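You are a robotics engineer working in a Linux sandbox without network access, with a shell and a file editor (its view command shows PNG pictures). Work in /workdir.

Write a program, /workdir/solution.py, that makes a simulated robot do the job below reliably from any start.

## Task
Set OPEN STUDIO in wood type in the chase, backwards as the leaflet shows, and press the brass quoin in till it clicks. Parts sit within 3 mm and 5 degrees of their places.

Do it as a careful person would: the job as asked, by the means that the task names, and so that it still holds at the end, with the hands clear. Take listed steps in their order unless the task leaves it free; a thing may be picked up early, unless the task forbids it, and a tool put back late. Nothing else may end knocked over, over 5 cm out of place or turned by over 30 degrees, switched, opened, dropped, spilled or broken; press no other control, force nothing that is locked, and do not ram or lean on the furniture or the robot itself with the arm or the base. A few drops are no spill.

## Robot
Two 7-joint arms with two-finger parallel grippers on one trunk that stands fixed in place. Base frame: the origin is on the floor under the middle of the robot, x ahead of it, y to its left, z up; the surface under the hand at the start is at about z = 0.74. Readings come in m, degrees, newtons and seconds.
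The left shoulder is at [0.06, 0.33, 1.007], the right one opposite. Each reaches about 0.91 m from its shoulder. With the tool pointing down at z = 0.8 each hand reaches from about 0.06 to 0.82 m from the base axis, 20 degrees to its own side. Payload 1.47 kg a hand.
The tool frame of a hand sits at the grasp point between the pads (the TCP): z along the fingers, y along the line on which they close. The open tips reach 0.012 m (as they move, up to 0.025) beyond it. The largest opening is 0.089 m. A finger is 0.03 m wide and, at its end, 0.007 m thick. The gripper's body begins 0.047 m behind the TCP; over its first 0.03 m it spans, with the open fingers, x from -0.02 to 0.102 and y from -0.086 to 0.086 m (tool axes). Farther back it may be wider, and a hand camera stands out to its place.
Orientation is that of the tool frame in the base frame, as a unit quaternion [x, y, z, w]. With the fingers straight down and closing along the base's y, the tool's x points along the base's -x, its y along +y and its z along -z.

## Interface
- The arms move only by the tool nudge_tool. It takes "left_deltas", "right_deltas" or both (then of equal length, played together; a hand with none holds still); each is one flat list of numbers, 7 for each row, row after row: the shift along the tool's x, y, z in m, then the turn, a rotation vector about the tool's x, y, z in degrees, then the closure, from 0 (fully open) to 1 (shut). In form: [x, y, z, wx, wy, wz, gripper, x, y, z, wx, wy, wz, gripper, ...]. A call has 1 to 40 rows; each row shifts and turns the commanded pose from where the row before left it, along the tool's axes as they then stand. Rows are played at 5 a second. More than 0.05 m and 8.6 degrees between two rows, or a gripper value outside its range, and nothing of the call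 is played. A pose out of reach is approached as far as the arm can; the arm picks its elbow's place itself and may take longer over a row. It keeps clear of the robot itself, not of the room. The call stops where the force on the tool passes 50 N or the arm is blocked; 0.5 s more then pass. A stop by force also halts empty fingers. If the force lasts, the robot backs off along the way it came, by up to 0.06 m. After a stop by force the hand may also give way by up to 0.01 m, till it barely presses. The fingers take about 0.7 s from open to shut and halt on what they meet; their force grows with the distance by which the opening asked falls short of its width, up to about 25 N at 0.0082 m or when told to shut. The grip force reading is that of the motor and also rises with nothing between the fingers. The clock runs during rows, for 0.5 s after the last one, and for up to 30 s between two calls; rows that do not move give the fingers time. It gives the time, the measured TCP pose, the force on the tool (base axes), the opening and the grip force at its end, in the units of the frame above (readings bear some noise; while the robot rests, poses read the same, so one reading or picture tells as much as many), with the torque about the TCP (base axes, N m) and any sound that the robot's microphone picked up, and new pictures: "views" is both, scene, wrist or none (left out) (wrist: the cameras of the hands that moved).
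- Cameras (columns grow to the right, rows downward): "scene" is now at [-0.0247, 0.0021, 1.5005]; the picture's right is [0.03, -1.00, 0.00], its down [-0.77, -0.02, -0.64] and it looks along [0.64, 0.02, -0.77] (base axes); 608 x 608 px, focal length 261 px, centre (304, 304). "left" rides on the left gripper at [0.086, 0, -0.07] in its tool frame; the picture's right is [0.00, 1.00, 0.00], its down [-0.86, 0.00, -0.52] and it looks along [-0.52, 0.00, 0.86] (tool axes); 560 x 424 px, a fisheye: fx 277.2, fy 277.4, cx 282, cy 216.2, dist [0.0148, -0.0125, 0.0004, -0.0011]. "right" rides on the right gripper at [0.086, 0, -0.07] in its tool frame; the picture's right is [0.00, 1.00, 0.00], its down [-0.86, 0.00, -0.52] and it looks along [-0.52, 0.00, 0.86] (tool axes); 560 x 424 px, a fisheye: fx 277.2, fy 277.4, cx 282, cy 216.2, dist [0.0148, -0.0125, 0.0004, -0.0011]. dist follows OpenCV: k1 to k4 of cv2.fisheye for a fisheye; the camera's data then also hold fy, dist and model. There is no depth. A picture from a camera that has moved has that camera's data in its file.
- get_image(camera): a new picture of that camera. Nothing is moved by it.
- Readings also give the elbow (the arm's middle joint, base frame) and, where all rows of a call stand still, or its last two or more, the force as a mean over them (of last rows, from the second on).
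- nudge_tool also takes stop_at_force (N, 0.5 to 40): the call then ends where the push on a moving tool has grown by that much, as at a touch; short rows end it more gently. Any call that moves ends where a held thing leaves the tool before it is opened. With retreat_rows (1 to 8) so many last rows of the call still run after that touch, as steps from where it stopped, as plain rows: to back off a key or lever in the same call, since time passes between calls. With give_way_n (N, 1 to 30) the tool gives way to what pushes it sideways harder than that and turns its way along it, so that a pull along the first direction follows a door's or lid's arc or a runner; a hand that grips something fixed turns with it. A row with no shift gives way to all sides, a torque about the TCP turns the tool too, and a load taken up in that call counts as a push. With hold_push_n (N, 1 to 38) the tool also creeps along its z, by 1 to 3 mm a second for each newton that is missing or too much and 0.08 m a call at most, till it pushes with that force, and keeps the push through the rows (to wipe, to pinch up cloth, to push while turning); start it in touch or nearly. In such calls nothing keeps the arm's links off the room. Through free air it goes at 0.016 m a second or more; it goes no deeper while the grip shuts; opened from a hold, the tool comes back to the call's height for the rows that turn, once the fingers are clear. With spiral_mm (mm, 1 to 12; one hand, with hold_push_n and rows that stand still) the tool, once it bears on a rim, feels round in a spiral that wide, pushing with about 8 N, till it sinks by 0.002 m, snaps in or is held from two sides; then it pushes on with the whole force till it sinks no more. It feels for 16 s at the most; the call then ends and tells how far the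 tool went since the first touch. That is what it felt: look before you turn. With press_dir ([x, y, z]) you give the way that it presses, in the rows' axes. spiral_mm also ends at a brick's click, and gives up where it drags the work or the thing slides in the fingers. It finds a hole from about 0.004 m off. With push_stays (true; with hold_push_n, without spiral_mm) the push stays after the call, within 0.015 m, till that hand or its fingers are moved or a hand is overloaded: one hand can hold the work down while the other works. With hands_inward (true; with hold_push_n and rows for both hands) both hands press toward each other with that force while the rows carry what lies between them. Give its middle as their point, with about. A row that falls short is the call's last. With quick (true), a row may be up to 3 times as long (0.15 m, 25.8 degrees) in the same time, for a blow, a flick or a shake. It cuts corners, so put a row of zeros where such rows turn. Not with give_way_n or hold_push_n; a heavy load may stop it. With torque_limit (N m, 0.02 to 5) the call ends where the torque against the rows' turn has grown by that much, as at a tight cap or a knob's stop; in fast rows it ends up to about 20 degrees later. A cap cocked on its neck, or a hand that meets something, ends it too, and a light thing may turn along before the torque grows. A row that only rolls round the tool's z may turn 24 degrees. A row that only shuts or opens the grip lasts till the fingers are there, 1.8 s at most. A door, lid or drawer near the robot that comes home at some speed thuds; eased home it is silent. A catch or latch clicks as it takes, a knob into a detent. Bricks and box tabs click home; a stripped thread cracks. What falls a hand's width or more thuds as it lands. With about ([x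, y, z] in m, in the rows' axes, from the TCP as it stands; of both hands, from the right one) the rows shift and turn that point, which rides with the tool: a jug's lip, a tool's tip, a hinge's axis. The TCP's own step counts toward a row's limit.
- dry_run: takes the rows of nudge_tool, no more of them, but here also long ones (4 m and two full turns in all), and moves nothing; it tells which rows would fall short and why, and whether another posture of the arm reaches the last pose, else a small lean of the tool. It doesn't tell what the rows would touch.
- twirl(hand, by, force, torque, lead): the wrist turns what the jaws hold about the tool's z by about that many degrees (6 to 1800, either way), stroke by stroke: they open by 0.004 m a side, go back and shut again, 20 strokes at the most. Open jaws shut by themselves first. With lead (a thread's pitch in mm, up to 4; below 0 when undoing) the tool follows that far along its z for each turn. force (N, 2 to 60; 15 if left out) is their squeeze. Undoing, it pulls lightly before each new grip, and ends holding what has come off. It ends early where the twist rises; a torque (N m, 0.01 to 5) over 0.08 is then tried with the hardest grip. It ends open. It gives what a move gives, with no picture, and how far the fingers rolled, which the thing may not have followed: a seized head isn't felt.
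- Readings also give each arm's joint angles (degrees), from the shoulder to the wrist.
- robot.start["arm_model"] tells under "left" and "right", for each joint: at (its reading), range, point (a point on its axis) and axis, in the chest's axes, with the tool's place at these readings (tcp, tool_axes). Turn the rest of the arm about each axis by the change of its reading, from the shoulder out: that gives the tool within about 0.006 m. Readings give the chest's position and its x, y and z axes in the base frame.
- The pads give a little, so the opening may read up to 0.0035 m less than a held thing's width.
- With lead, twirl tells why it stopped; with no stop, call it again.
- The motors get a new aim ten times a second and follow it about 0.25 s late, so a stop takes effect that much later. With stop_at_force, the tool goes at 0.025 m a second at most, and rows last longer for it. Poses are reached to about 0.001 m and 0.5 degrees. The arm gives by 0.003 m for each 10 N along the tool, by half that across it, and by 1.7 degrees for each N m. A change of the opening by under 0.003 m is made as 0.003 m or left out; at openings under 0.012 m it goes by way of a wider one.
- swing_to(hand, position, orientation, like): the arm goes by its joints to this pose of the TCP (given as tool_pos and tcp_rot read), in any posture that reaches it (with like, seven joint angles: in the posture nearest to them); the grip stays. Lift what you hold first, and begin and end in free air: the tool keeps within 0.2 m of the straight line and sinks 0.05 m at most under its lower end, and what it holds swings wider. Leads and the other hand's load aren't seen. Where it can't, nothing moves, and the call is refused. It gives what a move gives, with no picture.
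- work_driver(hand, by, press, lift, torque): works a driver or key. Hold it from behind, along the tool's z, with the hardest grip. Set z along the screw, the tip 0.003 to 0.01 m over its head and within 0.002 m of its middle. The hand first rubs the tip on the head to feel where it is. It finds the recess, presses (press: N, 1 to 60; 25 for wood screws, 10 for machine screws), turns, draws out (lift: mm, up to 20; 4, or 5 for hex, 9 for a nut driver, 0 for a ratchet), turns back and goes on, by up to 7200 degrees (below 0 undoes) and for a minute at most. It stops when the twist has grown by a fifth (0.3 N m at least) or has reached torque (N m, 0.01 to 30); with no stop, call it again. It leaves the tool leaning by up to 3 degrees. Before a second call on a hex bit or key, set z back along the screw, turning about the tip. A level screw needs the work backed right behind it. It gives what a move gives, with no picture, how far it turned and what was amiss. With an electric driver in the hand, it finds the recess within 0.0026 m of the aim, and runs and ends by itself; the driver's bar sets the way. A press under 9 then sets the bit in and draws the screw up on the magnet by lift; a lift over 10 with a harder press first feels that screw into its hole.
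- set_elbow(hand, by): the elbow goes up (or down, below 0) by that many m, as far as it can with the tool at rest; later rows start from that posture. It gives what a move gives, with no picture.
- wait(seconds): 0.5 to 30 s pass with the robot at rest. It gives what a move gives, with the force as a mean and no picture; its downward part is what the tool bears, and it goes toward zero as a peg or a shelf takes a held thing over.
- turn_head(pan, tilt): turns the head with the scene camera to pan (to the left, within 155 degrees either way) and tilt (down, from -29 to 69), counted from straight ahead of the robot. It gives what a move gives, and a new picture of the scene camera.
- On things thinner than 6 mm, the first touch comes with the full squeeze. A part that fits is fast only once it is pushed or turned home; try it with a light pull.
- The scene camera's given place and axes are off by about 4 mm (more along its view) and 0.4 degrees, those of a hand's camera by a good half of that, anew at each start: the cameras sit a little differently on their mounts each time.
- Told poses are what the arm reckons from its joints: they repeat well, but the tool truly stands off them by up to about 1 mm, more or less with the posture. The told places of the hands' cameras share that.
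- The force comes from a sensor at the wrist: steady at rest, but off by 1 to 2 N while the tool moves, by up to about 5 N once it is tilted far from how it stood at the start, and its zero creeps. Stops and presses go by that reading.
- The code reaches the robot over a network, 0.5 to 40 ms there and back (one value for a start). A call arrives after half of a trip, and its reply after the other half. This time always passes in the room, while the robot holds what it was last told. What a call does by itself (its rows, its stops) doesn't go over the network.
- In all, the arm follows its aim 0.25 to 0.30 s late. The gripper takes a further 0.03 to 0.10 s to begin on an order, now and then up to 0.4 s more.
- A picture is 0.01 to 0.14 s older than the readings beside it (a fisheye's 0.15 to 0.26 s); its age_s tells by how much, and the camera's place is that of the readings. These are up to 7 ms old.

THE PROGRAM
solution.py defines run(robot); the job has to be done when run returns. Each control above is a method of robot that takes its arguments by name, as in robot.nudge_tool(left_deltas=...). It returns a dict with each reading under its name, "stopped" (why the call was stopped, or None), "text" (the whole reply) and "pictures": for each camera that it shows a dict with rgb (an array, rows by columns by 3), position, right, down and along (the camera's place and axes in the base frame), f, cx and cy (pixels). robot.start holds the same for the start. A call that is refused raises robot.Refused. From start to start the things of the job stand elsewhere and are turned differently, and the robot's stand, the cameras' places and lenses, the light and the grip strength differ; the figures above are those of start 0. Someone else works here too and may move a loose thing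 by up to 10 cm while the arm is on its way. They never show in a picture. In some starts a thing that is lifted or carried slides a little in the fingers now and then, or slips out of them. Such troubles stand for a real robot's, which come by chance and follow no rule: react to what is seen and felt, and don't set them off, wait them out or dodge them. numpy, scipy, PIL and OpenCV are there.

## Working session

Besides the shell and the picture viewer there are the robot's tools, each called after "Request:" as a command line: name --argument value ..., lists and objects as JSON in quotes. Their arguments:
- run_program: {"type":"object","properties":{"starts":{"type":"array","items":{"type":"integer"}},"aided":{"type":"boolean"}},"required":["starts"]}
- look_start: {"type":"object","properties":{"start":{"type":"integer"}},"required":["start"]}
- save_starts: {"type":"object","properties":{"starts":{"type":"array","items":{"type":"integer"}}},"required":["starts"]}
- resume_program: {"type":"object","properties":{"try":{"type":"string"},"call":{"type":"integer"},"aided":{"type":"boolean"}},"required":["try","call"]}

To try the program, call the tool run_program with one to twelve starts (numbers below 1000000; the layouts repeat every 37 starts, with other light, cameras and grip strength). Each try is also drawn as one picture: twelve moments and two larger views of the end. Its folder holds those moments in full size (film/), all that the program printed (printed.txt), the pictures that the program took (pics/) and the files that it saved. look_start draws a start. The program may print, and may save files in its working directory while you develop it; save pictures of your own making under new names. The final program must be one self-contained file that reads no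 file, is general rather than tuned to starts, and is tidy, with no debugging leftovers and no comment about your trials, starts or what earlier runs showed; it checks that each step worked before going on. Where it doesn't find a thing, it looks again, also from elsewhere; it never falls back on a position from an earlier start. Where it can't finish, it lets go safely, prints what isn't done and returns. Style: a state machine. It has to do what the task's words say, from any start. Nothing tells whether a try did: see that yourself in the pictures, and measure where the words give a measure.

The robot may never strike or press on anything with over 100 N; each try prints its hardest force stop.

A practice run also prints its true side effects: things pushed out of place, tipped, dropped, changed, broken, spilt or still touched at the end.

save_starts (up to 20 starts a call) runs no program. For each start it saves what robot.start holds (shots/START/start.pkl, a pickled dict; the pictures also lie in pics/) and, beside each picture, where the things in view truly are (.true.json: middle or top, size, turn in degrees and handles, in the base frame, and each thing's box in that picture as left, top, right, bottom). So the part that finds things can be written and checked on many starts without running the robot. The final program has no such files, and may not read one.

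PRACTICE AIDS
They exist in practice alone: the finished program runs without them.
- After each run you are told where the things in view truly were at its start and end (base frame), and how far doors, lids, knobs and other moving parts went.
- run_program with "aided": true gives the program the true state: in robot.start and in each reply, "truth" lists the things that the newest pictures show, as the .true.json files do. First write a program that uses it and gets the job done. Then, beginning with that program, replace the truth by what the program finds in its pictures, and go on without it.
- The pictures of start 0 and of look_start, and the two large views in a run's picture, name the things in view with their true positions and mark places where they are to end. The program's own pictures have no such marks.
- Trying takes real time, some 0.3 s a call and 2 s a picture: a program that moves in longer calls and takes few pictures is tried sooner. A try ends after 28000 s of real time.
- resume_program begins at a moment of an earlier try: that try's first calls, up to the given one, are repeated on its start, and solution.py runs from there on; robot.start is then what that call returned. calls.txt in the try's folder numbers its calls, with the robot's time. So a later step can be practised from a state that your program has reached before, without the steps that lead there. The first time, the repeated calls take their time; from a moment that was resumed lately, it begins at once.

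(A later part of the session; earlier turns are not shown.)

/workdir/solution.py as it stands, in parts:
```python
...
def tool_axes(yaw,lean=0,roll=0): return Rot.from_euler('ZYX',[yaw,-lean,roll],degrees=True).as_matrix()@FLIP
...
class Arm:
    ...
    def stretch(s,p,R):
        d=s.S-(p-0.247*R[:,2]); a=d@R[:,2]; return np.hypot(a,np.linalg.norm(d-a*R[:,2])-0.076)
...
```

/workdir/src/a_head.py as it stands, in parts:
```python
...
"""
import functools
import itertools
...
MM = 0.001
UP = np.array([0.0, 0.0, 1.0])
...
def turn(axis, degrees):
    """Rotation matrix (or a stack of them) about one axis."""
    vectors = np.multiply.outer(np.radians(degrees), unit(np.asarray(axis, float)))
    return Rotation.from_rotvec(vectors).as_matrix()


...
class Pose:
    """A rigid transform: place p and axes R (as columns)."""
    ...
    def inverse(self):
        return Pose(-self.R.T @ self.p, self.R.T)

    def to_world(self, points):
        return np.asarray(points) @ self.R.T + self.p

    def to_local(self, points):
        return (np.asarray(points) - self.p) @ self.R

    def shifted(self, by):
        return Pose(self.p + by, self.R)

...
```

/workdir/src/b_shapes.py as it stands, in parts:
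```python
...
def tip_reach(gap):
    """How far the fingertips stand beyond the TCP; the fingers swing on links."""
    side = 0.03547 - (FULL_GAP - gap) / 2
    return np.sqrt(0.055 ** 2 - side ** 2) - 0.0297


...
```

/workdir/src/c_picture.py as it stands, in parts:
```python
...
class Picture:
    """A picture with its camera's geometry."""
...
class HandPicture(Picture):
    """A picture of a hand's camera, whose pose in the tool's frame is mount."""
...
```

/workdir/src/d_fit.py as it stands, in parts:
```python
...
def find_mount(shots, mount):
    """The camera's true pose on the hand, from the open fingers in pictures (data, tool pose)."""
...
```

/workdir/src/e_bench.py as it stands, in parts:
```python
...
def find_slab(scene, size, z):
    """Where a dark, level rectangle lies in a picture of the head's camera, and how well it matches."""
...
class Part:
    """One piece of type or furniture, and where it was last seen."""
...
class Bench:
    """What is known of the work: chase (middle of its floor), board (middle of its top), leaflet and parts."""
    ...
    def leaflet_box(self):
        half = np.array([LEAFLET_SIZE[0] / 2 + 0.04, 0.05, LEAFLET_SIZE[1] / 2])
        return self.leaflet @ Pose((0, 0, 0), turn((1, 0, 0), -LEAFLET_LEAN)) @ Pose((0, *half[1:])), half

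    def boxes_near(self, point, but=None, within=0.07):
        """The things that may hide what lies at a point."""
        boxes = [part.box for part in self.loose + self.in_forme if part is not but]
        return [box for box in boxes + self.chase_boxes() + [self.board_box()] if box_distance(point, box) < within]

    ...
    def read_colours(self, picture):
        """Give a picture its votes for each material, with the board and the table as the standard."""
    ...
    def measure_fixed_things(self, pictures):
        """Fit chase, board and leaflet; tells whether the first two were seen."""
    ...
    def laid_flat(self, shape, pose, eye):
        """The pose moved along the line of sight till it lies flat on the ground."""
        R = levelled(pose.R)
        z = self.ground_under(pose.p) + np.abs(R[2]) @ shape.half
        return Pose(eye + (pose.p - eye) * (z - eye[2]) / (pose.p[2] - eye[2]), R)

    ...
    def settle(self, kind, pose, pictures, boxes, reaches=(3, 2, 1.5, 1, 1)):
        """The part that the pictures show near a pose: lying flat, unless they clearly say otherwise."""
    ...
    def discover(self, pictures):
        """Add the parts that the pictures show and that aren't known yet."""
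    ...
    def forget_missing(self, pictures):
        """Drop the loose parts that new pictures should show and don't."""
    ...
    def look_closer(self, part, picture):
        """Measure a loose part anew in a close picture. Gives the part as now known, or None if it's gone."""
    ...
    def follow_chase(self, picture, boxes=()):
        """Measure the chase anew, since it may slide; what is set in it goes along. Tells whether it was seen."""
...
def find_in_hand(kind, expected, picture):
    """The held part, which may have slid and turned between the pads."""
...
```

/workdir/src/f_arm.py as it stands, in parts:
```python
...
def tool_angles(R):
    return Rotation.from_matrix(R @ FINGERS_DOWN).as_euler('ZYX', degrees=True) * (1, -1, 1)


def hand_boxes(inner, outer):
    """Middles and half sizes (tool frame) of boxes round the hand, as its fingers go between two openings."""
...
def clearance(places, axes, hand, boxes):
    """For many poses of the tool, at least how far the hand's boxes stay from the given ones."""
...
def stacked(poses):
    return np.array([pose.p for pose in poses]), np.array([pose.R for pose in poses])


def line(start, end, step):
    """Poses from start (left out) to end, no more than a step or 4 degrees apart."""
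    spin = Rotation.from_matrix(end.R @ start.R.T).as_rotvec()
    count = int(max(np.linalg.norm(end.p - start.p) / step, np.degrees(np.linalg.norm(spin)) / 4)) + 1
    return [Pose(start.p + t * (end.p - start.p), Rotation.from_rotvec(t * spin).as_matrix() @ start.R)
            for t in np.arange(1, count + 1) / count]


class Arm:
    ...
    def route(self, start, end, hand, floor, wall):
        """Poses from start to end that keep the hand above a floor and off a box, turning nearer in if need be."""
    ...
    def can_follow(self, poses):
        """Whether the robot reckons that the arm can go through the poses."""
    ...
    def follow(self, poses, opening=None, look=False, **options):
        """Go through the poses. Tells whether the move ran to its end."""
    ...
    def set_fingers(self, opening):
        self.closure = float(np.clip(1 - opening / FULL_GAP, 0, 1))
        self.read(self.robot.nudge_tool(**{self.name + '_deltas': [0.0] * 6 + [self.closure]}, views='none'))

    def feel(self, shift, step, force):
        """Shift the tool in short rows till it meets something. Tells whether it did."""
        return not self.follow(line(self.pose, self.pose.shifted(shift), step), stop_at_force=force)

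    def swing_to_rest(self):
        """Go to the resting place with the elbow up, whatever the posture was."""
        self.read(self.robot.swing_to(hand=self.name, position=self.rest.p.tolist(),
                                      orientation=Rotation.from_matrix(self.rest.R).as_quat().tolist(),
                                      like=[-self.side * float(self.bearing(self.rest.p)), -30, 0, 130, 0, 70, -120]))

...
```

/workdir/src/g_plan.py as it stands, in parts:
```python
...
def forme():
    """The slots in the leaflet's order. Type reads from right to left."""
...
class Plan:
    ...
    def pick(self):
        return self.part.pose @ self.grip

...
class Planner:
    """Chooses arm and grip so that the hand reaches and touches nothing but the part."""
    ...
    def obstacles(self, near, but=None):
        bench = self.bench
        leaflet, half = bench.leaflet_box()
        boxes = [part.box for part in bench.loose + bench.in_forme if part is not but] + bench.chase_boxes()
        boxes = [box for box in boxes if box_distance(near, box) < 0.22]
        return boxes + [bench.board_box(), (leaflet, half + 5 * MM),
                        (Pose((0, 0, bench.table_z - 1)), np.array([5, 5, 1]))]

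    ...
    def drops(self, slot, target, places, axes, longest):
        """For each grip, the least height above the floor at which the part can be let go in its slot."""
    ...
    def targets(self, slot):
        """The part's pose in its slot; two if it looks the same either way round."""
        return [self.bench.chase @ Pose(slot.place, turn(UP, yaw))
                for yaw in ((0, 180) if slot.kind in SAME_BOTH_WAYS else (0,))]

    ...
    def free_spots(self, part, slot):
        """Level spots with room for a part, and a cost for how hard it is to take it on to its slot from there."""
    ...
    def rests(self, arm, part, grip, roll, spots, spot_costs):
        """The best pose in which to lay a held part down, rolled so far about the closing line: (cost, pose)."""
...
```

```bash
cd /workdir && cat > src/h_main.py <<'EOF'


# ------------------------------------------------------- the state machine

BACK_OFF = 3 * MM
TOUCH = 2.5         # N; the chase slides at about twice that


class Compositor:
    """Each state is a method that does one step and returns the next state."""

    def __init__(self, robot):
        self.robot = robot
        self.arms = [Arm(robot, 'left'), Arm(robot, 'right')]
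        self.slots = forme()
        self.bench = self.planner = None
        self.busy = None            # the arm that is over the bench
        self.plan = None
        self.held = None            # the held part's pose in the tool's frame
        self.surveys = 0
        self.tries = collections.Counter()
        self.trouble = None

    def run(self):
        state = self.find_chase
        while state:
            dbg(state.__name__)
            state = state()

    @property
    def slot(self):
        return next((slot for slot in self.slots if slot.part is None), None)

    def too_often(self, what, limit):
        """Count a try at something for the present slot."""
        self.tries[self.slot, what] += 1
        return self.tries[self.slot, what] > limit

    def stop(self, trouble):
        self.trouble = trouble
        return self.withdraw

    # ---- moving about

    def hand_of(self, arm, opening=None):
        """The boxes of a hand, with what it holds."""
        middles, halves = hand_boxes(min(arm.gap, opening or arm.gap), max(arm.gap, opening or arm.gap))
        if self.held is None:
            return middles, halves
        return np.vstack([middles, self.held.p]), np.vstack([halves, np.abs(self.held.R) @ self.plan.part.shape.half])

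    def way(self, arm, start, end):
        floor = self.bench.chase.p[2] + (0.038 if self.held else 0.05)
        return arm.route(start, end, self.hand_of(arm), floor, self.bench.leaflet_box())

    def travel(self, arm, end, opening=None, look=False):
        """Take a hand to a pose above the bench, with the other one out of the way."""
        if self.busy not in (None, arm):
            self.park()
        self.busy = arm
        return arm.follow(self.way(arm, arm.pose, end), opening, look)

    def park(self):
        self.busy.follow(self.way(self.busy, self.busy.pose, self.busy.rest), FULL_GAP)
        self.busy = None

    def photo(self, arm, gap=None):
        picture = arm.picture(gap)
        self.bench.read_colours(picture)
        return picture

    def back_out(self, arm, look=False):
        """Draw the fingers out along their length."""
        arm.follow([arm.pose @ Pose((0, 0, -d)) for d in (0.003, 0.012, 0.03, 0.058)], look=look)

    def view_of(self, arm, spot, distance=0.25, side_on=0):
        """A pose from which a hand's camera looks down at a spot."""
        bearing = arm.bearing(spot)
        yaw = 0 if -arm.side * bearing > 25 else bearing + 25 * arm.side
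        yaw += arm.side * side_on
        for tip in range(0, 50, 5):
            tipped = turn(turn(UP, bearing) @ (0, -1, 0), tip)
            R = tipped @ tool_axes(yaw)
            pose = Pose(spot - distance * tipped @ tool_axes(yaw, 18)[:, 2] - R @ arm.mount.p, R)
            if (arm.stretch(pose.p, R)[0] < 0.62
                    and clearance(*stacked([pose]), self.hand_of(arm), [self.bench.leaflet_box()])[0] > 0.03):
                break
        return pose

    # ---- states: finding things

    def find_chase(self):
        for arm in self.arms:
            arm.swing_to_rest()
        for pan, tilt in ((0, 52), (20, 45), (-20, 45), (0, 65)):
            scene = Picture(self.robot.turn_head(pan=pan, tilt=tilt)['pictures']['scene'])
            match, chase = find_slab(scene, CHASE_OUTER, 0.762)
            if match > 0.6:
                board = find_slab(scene, BOARD_SIZE[:2], 0.752)[1]
                self.bench = Bench(chase.shifted(-0.006 * UP), board)
                self.planner = Planner(self.bench, self.arms)
                return self.survey
        return self.stop('the chase was not found')

    def survey(self):
        """Both hands photograph the bench, each time from other places."""
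        bench, again = self.bench, self.surveys % 3
        self.surveys += 1
        depths = ((-0.125, 0.035), (-0.2, 0.09), (-0.26, -0.06))[again]
        widths = ((0.40, 0.24, 0.08), (0.48, 0.32, 0.16, 0), (0.44, 0.26, 0.08))[again]
        spots = [(x, depths[0]) for x in widths] + [(x, depths[1]) for x in widths[::-1]]
        pictures = []
        for arm in sorted(self.arms, key=lambda arm: arm is not self.busy):
            shots = []
            for x, y in spots:
                spot = bench.board.to_world((-arm.side * x, y, 0))
                self.travel(arm, self.view_of(arm, spot, side_on=(0, 130, 65)[again]), FULL_GAP, look=True)
                shots.append((arm.reply['pictures'][arm.name], arm.pose))
            if self.surveys == 1:
                mount, support = find_mount(shots, arm.mount)
                arm.mount = mount if support > 0.4 else arm.mount
                dbg('mount', mount.p * 1000, support)
            pictures += [HandPicture(data, pose, FULL_GAP, arm.mount) for data, pose in shots]
        if not bench.measure_fixed_things(pictures):
            return self.survey if self.surveys < 3 else self.stop('the chase or its board could not be measured')
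        bench.loose = []
        bench.discover(pictures)
        dbg('chase', bench.chase.p, 'found', ' '.join(part.kind for part in bench.loose))
        return self.choose

    def choose(self):
        """Plan the next pick."""
        slot, loose = self.slot, self.bench.loose
        if slot is None:
            return self.press
        if self.too_often('plan', 14):
            return self.stop(f'the {slot.kind} could not be set')
        parts = [part for part in loose if part.kind == slot.kind]
        if not parts and slot.kind in LETTER_WIDTHS:
            parts = [part for part in loose if part.kind in LETTER_WIDTHS and part.pose.tilt > 50]
        if not parts:
            return self.stop(f'the {slot.kind} was not found') if self.too_often('survey', 3) else self.survey
        plans = sorted(self.planner.plans(parts, slot), key=lambda plan: plan.cost + 0.3 * (plan.arm is not self.busy))
        self.plan = next((plan for plan in plans[:12] if self.in_reach(plan)), None)
        if self.plan is None:
            return self.stop(f'no way to take the {slot.kind}') if self.too_often('survey', 3) else self.survey
        dbg('plan', slot.kind, self.plan.arm.name, self.plan.cost, self.plan.part.pose.p, 'tool', tool_angles(self.plan.pick.R),
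            'tip', self.plan.grip.to_world((0, 0, tip_reach(self.plan.width))) * 1000, 'rest' if self.plan.rest else '', show=True)
        return self.approach

    def in_reach(self, plan):
        arm = plan.arm
        down = (plan.rest or plan.target) @ plan.grip
        lifted, above = plan.pick.shifted(0.04 * UP), down.shifted(0.03 * UP)
        ok = arm.can_follow(self.way(arm, arm.pose, plan.hover) + [plan.pick] + self.way(arm, lifted, above) + [down])
        if not ok:
            dbg('not in reach', arm.name, tool_angles(plan.pick.R), tool_angles(down.R), show=True)
        return ok

    # ---- states: taking a part

    def approach(self):
        """Hover over the part and look at it again; it may have been moved."""
        plan, bench = self.plan, self.bench
        if not self.travel(plan.arm, plan.hover, plan.opening, look=True):
            return self.choose
        picture = self.photo(plan.arm)
        before = plan.part
        part = bench.look_closer(before, picture)
        bench.forget_missing([picture])
        bench.discover([picture])
        if part is None or part.kind != before.kind:
            dbg('not there', part and part.kind, show=True)
            return self.choose
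        if part.kind in SAME_BOTH_WAYS and part.pose.R[:, 1] @ before.pose.R[:, 1] < 0:
            part.pose = part.pose @ Pose((0, 0, 0), turn(UP, 180))
        plan.part = part
        moved = before.pose.inverse() @ part.pose
        dbg('seen', moved.p * 1000, moved.yaw, part.pose.tilt, part.colour, part.edges)
        room = clearance(*stacked([plan.pick]), hand_boxes(plan.width, plan.opening),
                         self.planner.obstacles(part.pose.p, but=part))[0]
        if np.linalg.norm(moved.p) > 0.008 or np.trace(moved.R) < 2.97 or room < 0.5 * MM:
            return self.choose
        return self.grip

    def grip(self):
        plan, arm = self.plan, self.plan.arm
        above = plan.pick @ Pose((0, 0, -0.025))
        if not arm.follow(line(arm.pose, above, 0.005) + line(above, plan.pick, 0.004) + [plan.pick], stop_at_force=5):
            dbg('met something', plan.pick.to_local(arm.pose.p) * 1000, show=True)
            self.back_out(arm)
            return self.choose
        dbg('at pick', plan.pick.to_local(arm.pose.p) * 1000)
        arm.set_fingers(0)
        dbg('gap', (arm.gap - plan.width) * 1000, arm.reply[arm.name + '_contact_force'])
        if not self.holding(arm):
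            arm.set_fingers(max(plan.opening, arm.gap + 0.006))
            self.back_out(arm)
            return self.choose
        self.held = arm.pose.inverse() @ plan.part.pose
        self.held.p[1] = 0
        self.bench.loose.remove(plan.part)
        if not arm.follow([arm.pose.shifted(d * UP) for d in (0.003, 0.012, 0.025, 0.04)]) or not self.holding(arm):
            return self.recover
        return self.lay_down if plan.rest else self.carry

    def holding(self, arm):
        return -5 * MM < arm.gap - self.plan.width < 4 * MM

    def recover(self):
        """The part has left the fingers: look where it went."""
        arm, bench = self.plan.arm, self.bench
        dbg('lost', arm.reply['stopped'], arm.gap, show=True)
        self.held = None
        spot = np.append(arm.pose.to_world((0, 0, 0.03))[:2], bench.board.p[2])
        arm.follow([arm.pose.shifted(0.02 * UP), arm.pose.shifted(0.05 * UP)], FULL_GAP)
        pictures = []
        for side_on in (0, 70):
            self.travel(arm, self.view_of(arm, spot, 0.22, side_on), FULL_GAP, look=True)
            pictures.append(self.photo(arm))
        bench.follow_chase(pictures[-1])
        bench.forget_missing(pictures)
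        bench.discover(pictures)
        return self.choose

    # ---- states: putting a part down

    def lay_down(self):
        """Lay the part on a free spot, to take it anew from there."""
        plan, arm, bench = self.plan, self.plan.arm, self.bench
        down = plan.rest @ self.held.inverse()
        if not self.travel(arm, down.shifted(0.04 * UP)) or not self.holding(arm):
            return self.recover
        near = down.shifted(0.012 * UP)
        arm.follow(line(arm.pose, near, 0.005) + line(near, down.shifted(-1.5 * MM * UP), 0.0015), stop_at_force=3)
        dbg('laid', (arm.pose.p - down.p) * 1000)
        arm.set_fingers(plan.width + 0.014)
        self.held = None
        self.back_out(arm, look=True)
        picture = self.photo(arm)
        expected = Part(plan.part.kind, bench.laid_flat(plan.part.shape, plan.rest, plan.rest.p + UP))
        bench.loose.append(expected)
        bench.look_closer(expected, picture)
        bench.discover([picture])
        return self.choose

    def entry(self, target):
        """Where the part is lowered: off its slot by enough to pass the parts that are set."""
        bench, slot = self.bench, self.slot
        shape = (np.zeros((1, 3)), SHAPES[slot.kind].half[None])
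        ways = np.array(slot.early + slot.late)
        offsets = sorted(itertools.product(BACK_OFF + np.arange(7) * MM, repeat=len(ways)), key=sum)
        places = target.p - np.array(offsets) @ ways @ bench.chase.R.T
        room = clearance(places, np.array([target.R] * len(places)), shape, [part.box for part in bench.in_forme])
        return Pose(places[np.argmax(room > BACK_OFF - 0.8 * MM)], target.R)

    def carry(self):
        """Bring the part over its slot, and see there how it sits in the hand and where the chase is."""
        plan, arm, bench, slot = self.plan, self.plan.arm, self.bench, self.slot
        for attempt in range(4):
            target = min(self.planner.targets(slot), key=lambda pose: -np.sum(pose.R * plan.target.R))
            above = self.entry(target).shifted(0.029 * UP) @ self.held.inverse()
            off = arm.pose.inverse() @ above
            if attempt and np.linalg.norm(off.p) < 3 * MM and np.trace(off.R) > 2.997:
                plan.target = target
                return self.insert
            done = arm.follow(line(arm.pose, above, 0.01), look=True) if attempt else self.travel(arm, above, look=True)
            if not done or not self.holding(arm):
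                return self.recover
            picture = self.photo(arm, plan.width)
            part = find_in_hand(slot.kind, arm.pose @ self.held, picture)
            change = self.held.inverse() @ arm.pose.inverse() @ part.pose
            chase = bench.chase
            if part.edges > 0.4:
                self.held = arm.pose.inverse() @ part.pose
            seen = bench.follow_chase(picture, [part.box])
            dbg('in hand', change.p * 1000, Rotation.from_matrix(change.R).as_rotvec(degrees=True), part.colour, part.edges,
                'chase', seen, chase.to_local(bench.chase.p)[:2] * 1000, bench.chase.yaw)
        return self.insert

    def insert(self):
        """Lower the part beside its place and slide it home by feel."""
        plan, arm, bench, slot = self.plan, self.plan.arm, self.bench, self.slot
        grip, target = self.held.inverse(), plan.target
        drop = self.planner.drops(slot, target, grip.p[None], grip.R[None], slot.longest_drop + 2.5 * MM)[0]
        dbg('drop', drop * 1000)
        if not np.isfinite(drop):
            return self.set_aside
        first = self.entry(target).shifted(max(drop, OVER_WALL if slot.early else 0) * UP) @ grip
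        level = Pose((*first.p[:2], arm.pose.p[2] - 1 * MM), first.R)
        home = target.shifted(drop * UP) @ grip
        ok = self.lower(arm, [level] + line(level, first, 0.0025))
        if ok and slot.early:
            self.slide(arm, home, slot.early)
            ok = self.lower(arm, line(arm.pose, Pose((*arm.pose.p[:2], home.p[2]), home.R), 0.0015))
        if not self.holding(arm):
            return self.recover
        if not ok:
            arm.follow([arm.pose.shifted(0.004 * UP), level])
            return self.set_aside if self.too_often('insert', 2) else self.carry
        self.slide(arm, home, slot.late)
        arm.set_fingers(plan.width + Planner.RELEASE)
        self.released = arm.pose @ self.held
        self.held = None
        return self.check

    def lower(self, arm, poses):
        """Go down with care. Tells whether the hand got (nearly) all the way."""
        free = arm.follow(poses + poses[-1:], stop_at_force=4)
        short = arm.pose.p[2] - poses[-1].p[2]
        dbg('lower', free, self.bench.chase.R.T @ (arm.pose.p - poses[-1].p) * 1000)
        if not free and short < 2.5 * MM:
            arm.follow([arm.pose.shifted(0.8 * MM * UP)])
        return short < 2.5 * MM

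    def slide(self, arm, home, ways):
        for way in ways:
            way = self.bench.chase.R @ way
            met = arm.feel(way * (max((home.p - arm.pose.p) @ way, 0) + 1.2 * MM), 0.6 * MM, TOUCH)
            dbg('slide', met, self.bench.chase.R.T @ (arm.pose.p - home.p) * 1000, arm.reply[arm.name + '_contact_force'])

    def set_aside(self):
        """The part can't be set as it's held: lay it down, to take it anew."""
        plan = self.plan
        spots, costs = self.planner.free_spots(plan.part, self.slot)
        plan.rest = self.planner.rests(plan.arm, plan.part, self.held.inverse(), 0, spots, costs)[1] or plan.part.pose
        return self.lay_down

    def check(self):
        """Look whether the part sits in its place."""
        arm, bench, slot = self.plan.arm, self.bench, self.slot
        self.back_out(arm, look=True)
        picture = self.photo(arm)
        expected = Pose((*self.released.p[:2], self.plan.target.p[2]), self.plan.target.R)
        bench.follow_chase(picture, [(expected, SHAPES[slot.kind].half)])
        part = bench.settle(slot.kind, expected, [picture], bench.boxes_near(expected.p))
        local = bench.chase.inverse() @ part.pose
        dbg('SET', slot.kind, (local.p - slot.place) * 1000, (local.yaw + 90) % 180 - 90, local.tilt, part.colour, part.edges,
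            'chase', bench.chase.p[:2] * 1000, bench.chase.yaw, show=True)
        slot.part = part
        bench.in_forme.append(part)
        return self.choose

    # ---- states: locking up

    def press(self):
        """Press the quoin down with the shut fingers till it clicks."""
        arm, quoin = self.plan.arm, self.slots[-1].part
        top = quoin.pose.p + quoin.shape.half[2] * UP
        touch = Pose(top, tool_axes(tool_angles(arm.pose.R)[0])) @ Pose((0, 0, -tip_reach(0)))
        arm.follow(line(arm.pose, touch.shifted(0.012 * UP), 0.02), 0)
        arm.set_fingers(0)
        for force in (3, 8, 8, 8, 8):
            met = arm.feel(-0.02 * UP, 1 * MM, force)
            dbg('press', met, (arm.pose.p - touch.p) * 1000, arm.reply['text'], show=True)
        for force in (10, 20, 30):
            arm.follow([arm.pose] * 10, hold_push_n=force)
            dbg('push', (arm.pose.p - touch.p) * 1000, arm.reply['text'], show=True)
        self.back_out(arm, look=True)
        return self.withdraw

    def withdraw(self):
        if self.busy:
            self.park()
        if self.trouble:
            print('Not done:', self.trouble)


def run(robot):
    Compositor(robot).run()
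EOF
sed -i 's/^import functools/import collections\nimport functools/' src/a_head.py
cat > src/z_dbg.py <<'EOF'


def dbg(*args, show=False):
    text = ' '.join(f'{a:.2f}' if isinstance(a, float) else np.array2string(np.asarray(a, float), precision=3 if np.abs(a).max() < 1.2 else 1, suppress_small=True, floatmode='fixed') if isinstance(a, (np.ndarray, list)) else str(a) for a in args)
    with open('log.txt', 'a') as f:
        f.write(('* ' if show else '  ') + text + '\n')
EOF
cat > build.sh <<'EOF'
cd /workdir && cat src/[a-h]_*.py src/z_dbg.py > solution.py && python3 -m py_compile solution.py && (python3 -m pyflakes solution.py 2>/dev/null; true)
EOF
sh build.sh; wc -l solution.py
```

```text
1690 solution.py
```

Request:
run_program --starts '[0,1,7,10]'

```text
start 0: the program ran to its end; ended at 489 s after 241 calls; force stops 0; side effects: none; picture: runs/008_start0/film.png
truly, at the start (base frame, m): wooden spacer middle [0.476, 0.289, 0.749], turned 68.0 degrees; letter o type middle [0.473, -0.32, 0.752], turned -79.0 degrees; letter p type middle [0.746, 0.142, 0.764], turned -171.0 degrees; letter e type middle [0.68, -0.275, 0.764], turned 33.0 degrees; letter n type middle [0.457, 0.066, 0.752], turned 35.0 degrees; wooden spacer middle [0.711, -0.069, 0.761], turned -111.0 degrees; furniture stick middle [0.651, 0.272, 0.761], turned 177.0 degrees; letter s type middle [0.436, 0.197, 0.752], turned -126.0 degrees; letter t type middle [0.675, -0.328, 0.764], turned -88.0 degrees; letter u type middle [0.528, -0.18, 0.764], turned 70.0 degrees; letter d type middle [0.438, -0.063, 0.752], turned -15.0 degrees; letter i type middle [0.638, -0.122, 0.764], turned 130.0 degrees; letter o type middle [0.619, 0.371, 0.764], turned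 63.0 degrees; furniture stick middle [0.774, -0.191, 0.761], turned 116.0 degrees; spring quoin middle [0.766, 0.027, 0.763], turned -107.0 degrees; iron chase middle [0.59, 0.03, 0.759], turned -90.0 degrees
truly, at the end (base frame, m): wooden spacer middle [0.415, -0.21, 0.749], turned 60.0 degrees; letter o type middle [0.473, -0.32, 0.752], turned -79.0 degrees; letter p type middle [0.746, 0.142, 0.764], turned -171.0 degrees; letter e type middle [0.68, -0.275, 0.764], turned 33.0 degrees; letter n type middle [0.457, 0.066, 0.752], turned 35.0 degrees; wooden spacer middle [0.711, -0.069, 0.761], turned -111.0 degrees; furniture stick middle [0.651, 0.272, 0.761], turned 177.0 degrees; letter s type middle [0.436, 0.197, 0.752], turned -126.0 degrees; letter t type middle [0.675, -0.328, 0.764], turned -88.0 degrees; letter u type middle [0.528, -0.18, 0.764], turned 70.0 degrees; letter d type middle [0.438, -0.063, 0.752], turned -15.0 degrees; letter i type middle [0.638, -0.122, 0.764], turned 130.0 degrees; letter o type middle [0.619, 0.371, 0.764], turned 63.0 degrees; furniture stick middle [0.774, -0.191, 0.761], turned 116.0 degrees; spring quoin middle [0.766, 0.027, 0.763], turned -107.0 degrees; watercolour block middle [0.53, -0.5, 0.748], turned -105.0 degrees
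Not done: the spacer could not be set

start 1: the program ran to its end; ended at 632 s after 259 calls; force stops 0; side effects: none; picture: runs/008_start1/film.png
truly, at the start (base frame, m): wooden spacer middle [0.657, 0.075, 0.761], turned 95.0 degrees; letter o type middle [0.412, 0.026, 0.752], turned -60.0 degrees; letter p type middle [0.427, 0.335, 0.752], turned -168.0 degrees; letter e type middle [0.411, -0.129, 0.752], turned 72.0 degrees; letter n type middle [0.556, 0.479, 0.764], turned 130.0 degrees; wooden spacer middle [0.429, -0.301, 0.75], turned 164.0 degrees; furniture stick middle [0.672, 0.223, 0.761], turned -77.0 degrees; letter s type middle [0.477, 0.451, 0.764], turned -157.0 degrees; letter t type middle [0.586, -0.097, 0.764], turned -125.0 degrees; letter u type middle [0.457, -0.21, 0.764], turned 107.0 degrees; letter d type middle [0.704, 0.352, 0.764], turned -35.0 degrees; letter i type middle [0.397, -0.051, 0.752], turned -163.0 degrees; letter o type middle [0.494, 0.234, 0.764], turned -166.0 degrees; furniture stick middle [0.634, -0.279, 0.761], turned 111.0 degrees; spring quoin middle [0.704, -0.121, 0.763], turned -139.0 degrees; iron chase middle [0.54, 0.08, 0.759], turned -90.0 degrees
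truly, at the end (base frame, m): wooden spacer middle [0.586, 0.011, 0.765], turned -90.0 degrees; letter o type middle [0.53, 0.143, 0.768], turned 90.0 degrees; letter p type middle [0.586, 0.066, 0.768], turned -90.0 degrees; letter e type middle [0.586, 0.093, 0.768], turned -90.0 degrees; letter n type middle [0.586, 0.121, 0.768], turned -90.0 degrees; wooden spacer middle [0.586, 0.148, 0.765], turned 90.0 degrees; furniture stick middle [0.558, 0.08, 0.765], turned 90.0 degrees; letter s type middle [0.53, 0.014, 0.768], turned 90.0 degrees; letter t type middle [0.53, 0.04, 0.768], turned -90.0 degrees; letter u type middle [0.53, 0.068, 0.768], turned -90.0 degrees; letter d type middle [0.53, 0.098, 0.768], turned -90.0 degrees; letter i type middle [0.53, 0.12, 0.768], turned 90.0 degrees; letter o type middle [0.586, 0.037, 0.768], turned -90.0 degrees; furniture stick middle [0.502, 0.08, 0.765], turned -90.0 degrees; spring quoin middle [0.484, 0.08, 0.767], turned 90.0 degrees; watercolour block middle [0.48, -0.45, 0.748], turned -105.0 degrees

start 7: the program ran to its end; ended at 626 s after 266 calls; force stops 0; side effects: none; picture: runs/008_start7/film.png
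truly, at the start (base frame, m): wooden spacer middle [0.413, 0.125, 0.749], turned -155.0 degrees; letter o type middle [0.4, -0.459, 0.752], turned -169.0 degrees; letter p type middle [0.407, 0.052, 0.752], turned -105.0 degrees; letter e type middle [0.461, -0.428, 0.764], turned 6.0 degrees; letter n type middle [0.434, 0.249, 0.752], turned -12.0 degrees; wooden spacer middle [0.584, -0.488, 0.761], turned 69.0 degrees; furniture stick middle [0.581, 0.215, 0.761], turned -46.0 degrees; letter s type middle [0.555, 0.066, 0.764], turned 102.0 degrees; letter t type middle [0.4, -0.133, 0.752], turned -115.0 degrees; letter u type middle [0.673, -0.071, 0.764], turned -80.0 degrees; letter d type middle [0.672, -0.225, 0.764], turned 78.0 degrees; letter i type middle [0.488, -0.486, 0.764], turned 66.0 degrees; letter o type middle [0.654, 0.018, 0.764], turned 11.0 degrees; furniture stick middle [0.681, -0.397, 0.761], turned 170.0 degrees; spring quoin middle [0.557, -0.412, 0.763], turned 139.0 degrees; iron chase middle [0.54, -0.12, 0.759], turned -90.0 degrees
truly, at the end (base frame, m): wooden spacer middle [0.586, -0.189, 0.765], turned 90.0 degrees; letter o type middle [0.586, -0.163, 0.768], turned 90.0 degrees; letter p type middle [0.586, -0.134, 0.768], turned -90.0 degrees; letter e type middle [0.586, -0.107, 0.768], turned -90.0 degrees; letter n type middle [0.586, -0.079, 0.768], turned -90.0 degrees; wooden spacer middle [0.586, -0.051, 0.765], turned -90.0 degrees; furniture stick middle [0.502, -0.121, 0.765], turned 90.0 degrees; letter s type middle [0.53, -0.186, 0.768], turned 90.0 degrees; letter t type middle [0.53, -0.16, 0.768], turned -90.0 degrees; letter u type middle [0.53, -0.132, 0.768], turned -90.0 degrees; letter d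 type middle [0.53, -0.102, 0.768], turned -90.0 degrees; letter i type middle [0.53, -0.08, 0.768], turned 90.0 degrees; letter o type middle [0.53, -0.058, 0.768], turned -90.0 degrees; furniture stick middle [0.558, -0.12, 0.765], turned 90.0 degrees; spring quoin middle [0.484, -0.12, 0.767], turned -89.0 degrees; watercolour block middle [0.48, -0.65, 0.748], turned -105.0 degrees

start 10: the program ran to its end; ended at 533 s after 232 calls; force stops 0; side effects: none; picture: runs/008_start10/film.png
truly, at the start (base frame, m): wooden spacer middle [0.473, 0.345, 0.761], turned -101.0 degrees; letter o type middle [0.389, -0.176, 0.752], turned -36.0 degrees; letter p type middle [0.48, 0.163, 0.764], turned -30.0 degrees; letter e type middle [0.702, -0.104, 0.764], turned -55.0 degrees; letter n type middle [0.421, 0.133, 0.752], turned 175.0 degrees; wooden spacer middle [0.415, -0.044, 0.749], turned 71.0 degrees; furniture stick middle [0.616, 0.233, 0.761], turned 30.0 degrees; letter s type middle [0.427, 0.298, 0.752], turned 128.0 degrees; letter t type middle [0.691, 0.003, 0.764], turned -86.0 degrees; letter u type middle [0.658, -0.288, 0.764], turned -21.0 degrees; letter d type middle [0.413, 0.009, 0.752], turned -12.0 degrees; letter i type middle [0.492, -0.175, 0.764], turned -47.0 degrees; letter o type middle [0.717, 0.062, 0.764], turned -93.0 degrees; furniture stick middle [0.553, -0.377, 0.761], turned -17.0 degrees; spring quoin middle [0.397, -0.108, 0.751], turned 2.0 degrees; iron chase middle [0.54, -0.02, 0.759], turned -90.0 degrees
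truly, at the end (base frame, m): wooden spacer middle [0.586, -0.089, 0.765], turned 90.0 degrees; letter o type middle [0.586, -0.063, 0.768], turned -90.0 degrees; letter p type middle [0.586, -0.034, 0.768], turned -90.0 degrees; letter e type middle [0.586, -0.007, 0.768], turned -90.0 degrees; letter n type middle [0.586, 0.021, 0.768], turned 90.0 degrees; wooden spacer middle [0.586, 0.048, 0.765], turned -90.0 degrees; furniture stick middle [0.554, -0.02, 0.765], turned -90.0 degrees; letter s type middle [0.543, 0.311, 0.764], turned 120.0 degrees; letter t type middle [0.691, 0.003, 0.764], turned -86.0 degrees; letter u type middle [0.658, -0.288, 0.764], turned -21.0 degrees; letter d type middle [0.413, 0.009, 0.752], turned -12.0 degrees; letter i type middle [0.492, -0.175, 0.764], turned -47.0 degrees; letter o type middle [0.717, 0.062, 0.764], turned -93.0 degrees; furniture stick middle [0.553, -0.377, 0.761], turned -17.0 degrees; spring quoin middle [0.397, -0.108, 0.751], turned 2.0 degrees; watercolour block middle [0.48, -0.55, 0.748], turned -105.0 degrees
Not done: the S could not be set
```

```bash
cd /workdir && wc -l src/*; cat runs/008_start1/log.txt | head -64; echo ...; grep -A100 'plan stick' runs/008_start1/log.txt | head -22; echo ...; grep -A100 'plan quoin' runs/008_start1/log.txt | cut -c1-900; grep SET runs/008_start[17]/log.txt | cut -d: -f2
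```

```text
   72 src/a_head.py
  163 src/b_shapes.py
  131 src/c_picture.py
   84 src/d_fit.py
  427 src/e_bench.py
  182 src/f_arm.py
  255 src/g_plan.py
  370 src/h_main.py
   53 src/survey_dev.py
    6 src/z_dbg.py
 1743 total
  find_chase
  survey
  mount [ 82.6  -0.4 -68.2] 0.72
  mount [ 85.2  -1.7 -74.1] 0.74
  chase [0.540 0.080 0.756] found P N E O S I T U O D spacer stick stick spacer quoin
  choose
* plan spacer left 1.63 [0.657 0.075 0.761] tool [-85.6   0.0  -0.0] tip [-6.0  0.0  2.0] 
  approach
  seen [ 0.282 -0.145  0.001] 0.66 0.00 0.96 0.91
  grip
  at pick [ 0.585  0.283 -0.774]
  gap 0.00 [-0.200 -0.300  0.500]
  carry
  in hand [-0.512 -0.036  0.109] [-0.169  0.453 -0.073] 0.98 0.81 chase True [-0.108 -0.086] -89.96
  insert
  drop 0.80
  lower True [ 0.217 -0.095  0.246]
  slide False [ 0.2 -2.8  0.5] [-0.5  2.0  0.4]
  slide False [0.319 0.003 0.046] [-1.3  3.6  0.2]
  check
* SET spacer [ 0.320 -0.138  0.003] 0.08 0.00 0.98 0.90 chase [540.0  79.9] -90.04
  choose
* plan O left -0.69 [0.494 0.234 0.763] tool [-165.6   -0.0    0.0] tip [-2.0  0.0 -1.5] 
  approach
  seen [ 0.429  0.504 -0.000] -0.26 0.00 0.72 0.81
  grip
  at pick [0.209 0.228 0.426]
  gap 0.00 [ 0.000 -0.100  0.200]
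  carry
  in hand [-0.487  0.072  0.473] [-0.002  0.917 -0.060] 0.52 0.74 chase True [ 0.096 -0.386] -89.96
  insert
  drop 2.73
  lower True [ 0.773  0.194 -0.732]
  slide False [ 0.1 -2.9 -0.4] [-0.3  1.7  0.2]
  slide True [ 0.075  0.093 -0.632] [-0.800  1.000 -0.600]
  check
* SET O [-0.748 -0.160  0.001] -0.16 0.00 0.35 0.85 chase [540.0  79.7] -90.23
  choose
* plan P left 0.17 [0.427 0.335 0.751] tool [-168.2    0.0   -0.0] tip [-4.0  0.0 -1.5] 
  approach
  seen [-0.032  0.358 -0.000] 0.12 0.00 0.67 0.84
  grip
  at pick [-0.062  0.510  1.126]
  gap 0.00 [-0.200 -0.200  0.000]
  carry
  in hand [ 0.328 -0.145  0.156] [ 0.354 -0.233  0.332] 0.55 0.69 chase True [ 0.502 -0.164] -90.04
  insert
  drop 3.70
  lower True [-0.014 -0.066  0.337]
  slide True [-0.4 -2.9 -0.1] [-0.200  0.600  0.000]
  slide True [-0.516 -0.363 -0.263] [-0.700 -0.100 -0.300]
  check
* SET P [-1.3 -0.7 -0.0] -0.01 0.00 0.32 0.76 chase [540.1  79.4] -90.13
  choose
* plan E left -0.55 [ 0.410 -0.129  0.751] tool [-107.8    0.0   -0.0] tip [-6.0  0.0 -1.5] 
  approach
  seen [-0.456 -0.661 -0.002] -0.25 0.00 0.70 0.71
  grip
  at pick [0.617 0.696 0.526]
  gap 0.00 [-0.100 -0.200  0.200]
  carry
  in hand [-0.471 -0.043  0.599] [ 0.025 -0.635  0.088] 0.64 0.80 chase True [ 0.006 -0.748] -89.76
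  insert
  drop inf
...
* plan stick left 2.18 [0.672 0.223 0.761] tool [-77.3   0.0   0.0] tip [0.0 0.0 3.5] 
  approach
  seen [-0.377 -0.357  0.000] 0.06 0.00 0.99 0.93
  grip
  at pick [ 0.226 -0.514  0.533]
  gap 0.00 [-0.200  0.200 -0.100]
  carry
  in hand [ 0.811 -0.031  0.185] [0.049 0.798 0.088] 0.84 0.94 chase True [-0.451  0.056] -89.98
  insert
  drop 13.42
  lower True [ 1.044 -0.214 -0.337]
  slide True [ 0.846 -0.014 -0.237] [-0.700  0.100 -0.500]
  check
* SET stick [ 0.525 -0.336  0.000] 0.01 0.00 0.99 0.83 chase [540.1  79.3] -90.09
  choose
* plan S left 1.11 [0.477 0.451 0.763] tool [-156.7   -0.0    0.0] tip [0.0 0.0 3.0] 
  approach
  seen [ 0.117 -0.566 -0.001] -0.17 0.00 0.70 0.82
  grip
  at pick [-0.754  0.075 -0.374]
  gap 0.00 [-0.200 -0.300  0.000]
  carry
...
* plan quoin right 1.68 [ 0.705 -0.120  0.763] tool [41.7  0.0 -0.0] tip [0.0 0.0 4.0] 
  approach
  seen [-1.8 -1.0  0.0] -0.63 0.00 0.81 0.67
  grip
  at pick [-0.397 -0.147  0.579]
  gap 0.00 [-0.200  0.000 -0.200]
  carry
  in hand [ 1.0 -0.0 -1.2] [ 0.127 -0.411 -0.100] 0.74 0.58 chase True [-0.581 -0.277] -90.27
  insert
  drop 4.00
  lower True [-0.211 -0.360 -0.403]
  slide True [-0.6 -0.5  6.7] [-1.1  0.4 -1.7]
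  lower True [ 0.701 -0.097  0.597]
  check
* SET quoin [ 0.4 -1.5 -0.0] -1.06 0.00 0.50 0.48 chase [540.1  80.3] -90.40
  choose
  press
* press True [ 0.428 -0.058  0.845] time: 611.7
left_tool_pos: [0.3607, 0.4494, 1.0501]
left_tcp_rot: [-0.655, 0.756, 0.001, 0.001]
left_contact_force: [-0.3, -0.1, 0.1]
left_ft_torque: [0.0, -0.02, -0.01]
left_finger_gap: 0.0888
left_gripper_force: 0.1
left_joint angles: [-39.8, -31.8, 14.0, 131.5, 7.3, 79.4, -127.4]
left_elbow: [-0.017, 0.249, 1.283]
right_tool_pos: [0.484, 0.0803, 0.8037]
right_tcp_rot: [0.711, 0.703, -0.001, 0.001]
right_contact_force: [-0.1, 0.0, 0.2]
right_ft_torque: [0.01, -0.02, -0.01]
right_finger_gap: 0.0
right_gripper_force: 22.1
right_joint angles: [6.8, 45.0, 46.8, 95.6, -38.2, 56.7, -22.2]
right_elbow: [0.287, -0.2648, 1.189]
right joints allow a turn about the tool's z of: [250.0, -160.0]
chest position: [0.0, 0.0, 1.0071]
chest axes: [[1.0, 0.0, 0.0], [0.0, 1.0, 0.0], [0.0, 0.0, 1.0]]
head pan, tilt: [-0.1, 52.1]
stopped in row 15 (right hand): the force on the tool changed by as much as was asked; the commanded pose now lies on the row's line, as far along as the tool got
* press True [0.428 0.042 0.845] time: 613.4
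left_tool_pos: [0.3607, 0.4494, 1.0501]
left_tcp_rot: [-0.655, 0.756, 0.001, 0.001]
left_contact_force: [-0.2, -0.2, 0.1]
left_ft_torque: [0.02, -0.02, -0.01]
left_finger_gap: 0.0888
left_gripper_force: 0.2
left_joint angles: [-39.8, -31.8, 14.0, 131.5, 7.3, 79.4, -127.4]
left_elbow: [-0.017, 0.249, 1.283]
right_tool_pos: [0.484, 0.0804, 0.8037]
right_tcp_rot: [0.711, 0.703, -0.002, 0.001]
right_contact_force: [-0.4, 0.1, 0.4]
right_ft_torque: [-0.05, -0.02, -0.01]
right_finger_gap: 0.0
right_gripper_force: 21.2
right_joint angles: [6.8, 45.0, 46.7, 95.6, -38.2, 56.8, -22.3]
right_elbow: [0.2861, -0.264, 1.189]
right joints allow a turn about the tool's z of: [250.0, -160.0]
chest position: [0.0, 0.0, 1.0071]
chest axes: [[1.0, 0.0, 0.0], [0.0, 1.0, 0.0], [0.0, 0.0, 1.0]]
head pan, tilt: [-0.1, 52.1]
stopped in row 6 (right hand): the force on the tool changed by as much as was asked; the commanded pose now lies on the row's line, as far along as the tool got
* press True [0.528 0.242 0.845] time: 615.0
left_tool_pos: [0.3607, 0.4494, 1.0501]
left_tcp_rot: [-0.655, 0.756, 0.001, 0.001]
left_contact_force: [-0.3, 0.1, 0.1]
left_ft_torque: [-0.03, -0.03, -0.01]
left_finger_gap: 0.0888
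left_gripper_force: 0.0
left_joint angles: [-39.8, -31.8, 14.0, 131.5, 7.3, 79.4, -127.4]
left_elbow: [-0.017, 0.249, 1.283]
right_tool_pos: [0.4841, 0.0806, 0.8037]
right_tcp_rot: [0.711, 0.703, -0.001, 0.001]
right_contact_force: [0.0, -0.1, 0.4]
right_ft_torque: [-0.03, 0.03, -0.01]
right_finger_gap: 0.0
right_gripper_force: 21.8
right_joint angles: [6.9, 45.0, 46.7, 95.5, -38.1, 56.7, -22.3]
right_elbow: [0.2861, -0.264, 1.189]
right joints allow a turn about the tool's z of: [250.0, -160.0]
chest position: [0.0, 0.0, 1.0071]
chest axes: [[1.0, 0.0, 0.0], [0.0, 1.0, 0.0], [0.0, 0.0, 1.0]]
head pan, tilt: [-0.1, 52.1]
stopped in row 5 (right hand): the force on the tool changed by as much as was asked; the commanded pose now lies on the row's line, as far along as the tool got
* press True [0.528 0.242 0.845] time: 616.8
left_tool_pos: [0.3607, 0.4494, 1.0501]
left_tcp_rot: [-0.655, 0.756, 0.001, 0.001]
left_contact_force: [0.0, -0.1, 0.2]
left_ft_torque: [0.0, 0.01, -0.01]
left_finger_gap: 0.0888
left_gripper_force: 0.1
left_joint angles: [-39.8, -31.8, 14.0, 131.5, 7.3, 79.4, -127.4]
left_elbow: [-0.017, 0.249, 1.283]
right_tool_pos: [0.4841, 0.0806, 0.8037]
right_tcp_rot: [0.71, 0.704, -0.001, 0.001]
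right_contact_force: [0.2, -0.1, 0.1]
right_ft_torque: [-0.05, 0.09, -0.01]
right_finger_gap: 0.0
right_gripper_force: 22.0
right_joint angles: [6.9, 44.9, 46.6, 95.7, -38.0, 56.5, -22.4]
right_elbow: [0.2861, -0.264, 1.189]
right joints allow a turn about the tool's z of: [250.0, -160.0]
* SET spacer [ 0.320 -0.138  0.003] 0.08 0.00 0.98 0.90 chase [540.0  79.9] -90.04
* SET O [-0.748 -0.160  0.001] -0.16 0.00 0.35 0.85 chase [540.0  79.7] -90.23
* SET P [-1.3 -0.7 -0.0] -0.01 0.00 0.32 0.76 chase [540.1  79.4] -90.13
* SET E [-1.2 -0.6 -0.0] 0.11 0.00 0.55 0.87 chase [540.1  79.6] -90.07
* SET N [-0.205 -0.034  0.778] -0.03 4.39 0.47 0.80 chase [539.8  79.2] -90.16
* SET spacer [-2.2 -1.0 -0.0] 1.00 0.00 0.99 0.98 chase [540.0  78.8] -90.12
* SET stick [ 0.525 -0.336  0.000] 0.01 0.00 0.99 0.83 chase [540.1  79.3] -90.09
* SET S [-0.7 -1.3  0.0] 0.80 0.00 0.53 0.87 chase [540.4  79.9] -90.09
* SET T [-2.4 -1.2  0.0] -0.29 0.00 0.60 0.89 chase [540.4  77.8] -90.13
* SET U [-0.367 -0.778  0.000] -0.01 0.00 0.25 0.83 chase [540.1  78.9] -90.10
* SET D [-1.123 -0.612  0.000] -0.40 0.00 0.24 0.77 chase [540.1  79.4] -90.08
* SET I [ 4.3 -2.0  1.4] 2.84 23.32 0.45 0.80 chase [540.4  79.3] -90.09
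* SET O [-0.9 -1.2  0.0] -0.32 0.00 0.37 0.81 chase [540.5  78.4] -90.10
* SET stick [ 0.024 -0.648  0.001] 0.02 0.00 0.99 0.93 chase [540.8  79.7] -90.22
* SET quoin [ 0.4 -1.5 -0.0] -1.06 0.00 0.50 0.48 chase [540.1  80.3] -90.40
* SET spacer [-0.475 -0.589 -0.000] 0.39 0.00 0.98 0.92 chase [ 539.9 -119.0] -90.07
* SET O [-1.063 -0.055  0.003] 0.16 0.01 0.42 0.85 chase [ 540.0 -119.6] -90.06
* SET P [-0.636 -0.057  0.009] -0.11 0.01 0.24 0.83 chase [ 539.5 -120.7] -90.08
* SET E [-0.858 -0.115  0.012] 0.25 0.01 0.47 0.84 chase [ 540.1 -119.9] -90.02
* SET N [-0.638  0.053  0.012] -0.33 0.01 0.49 0.76 chase [ 540.0 -119.7] -89.96
* SET spacer [-2.8 -5.8  0.0] 0.60 0.02 0.68 0.57 chase [ 539.8 -120.1] -89.99
* SET stick [ 0.6 -1.7  0.0] -0.08 0.02 0.99 0.93 chase [ 540.1 -120.1] -90.01
* SET S [-0.9 -1.7 -0.0] 0.76 0.02 0.47 0.87 chase [ 540.5 -119.3] -90.07
* SET T [-0.861 -0.706 -0.001] 0.12 0.02 0.61 0.91 chase [ 540.3 -119.6] -89.97
* SET U [-1.131 -1.059 -0.002] 0.47 0.02 0.48 0.81 chase [ 540.4 -120.1] -90.10
* SET D [-1.2 -1.3 -0.0] -0.43 0.02 0.45 0.83 chase [ 540.6 -120.0] -90.05
* SET I [-0.234 -0.606 -0.010] 0.20 0.02 0.45 0.94 chase [ 540.6 -119.9] -89.95
* SET O [-0.370 -0.384 -0.015] 0.13 0.02 0.57 0.84 chase [ 540.4 -120.0] -90.06
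* SET stick [ 5.4 -2.4 -0.0] -0.87 0.01 0.92 0.85 chase [ 540.9 -119.5] -89.95
* SET quoin [ 0.3 -1.9 -0.0] 0.78 0.02 0.64 0.46 chase [ 540.2 -120.7] -90.02
```

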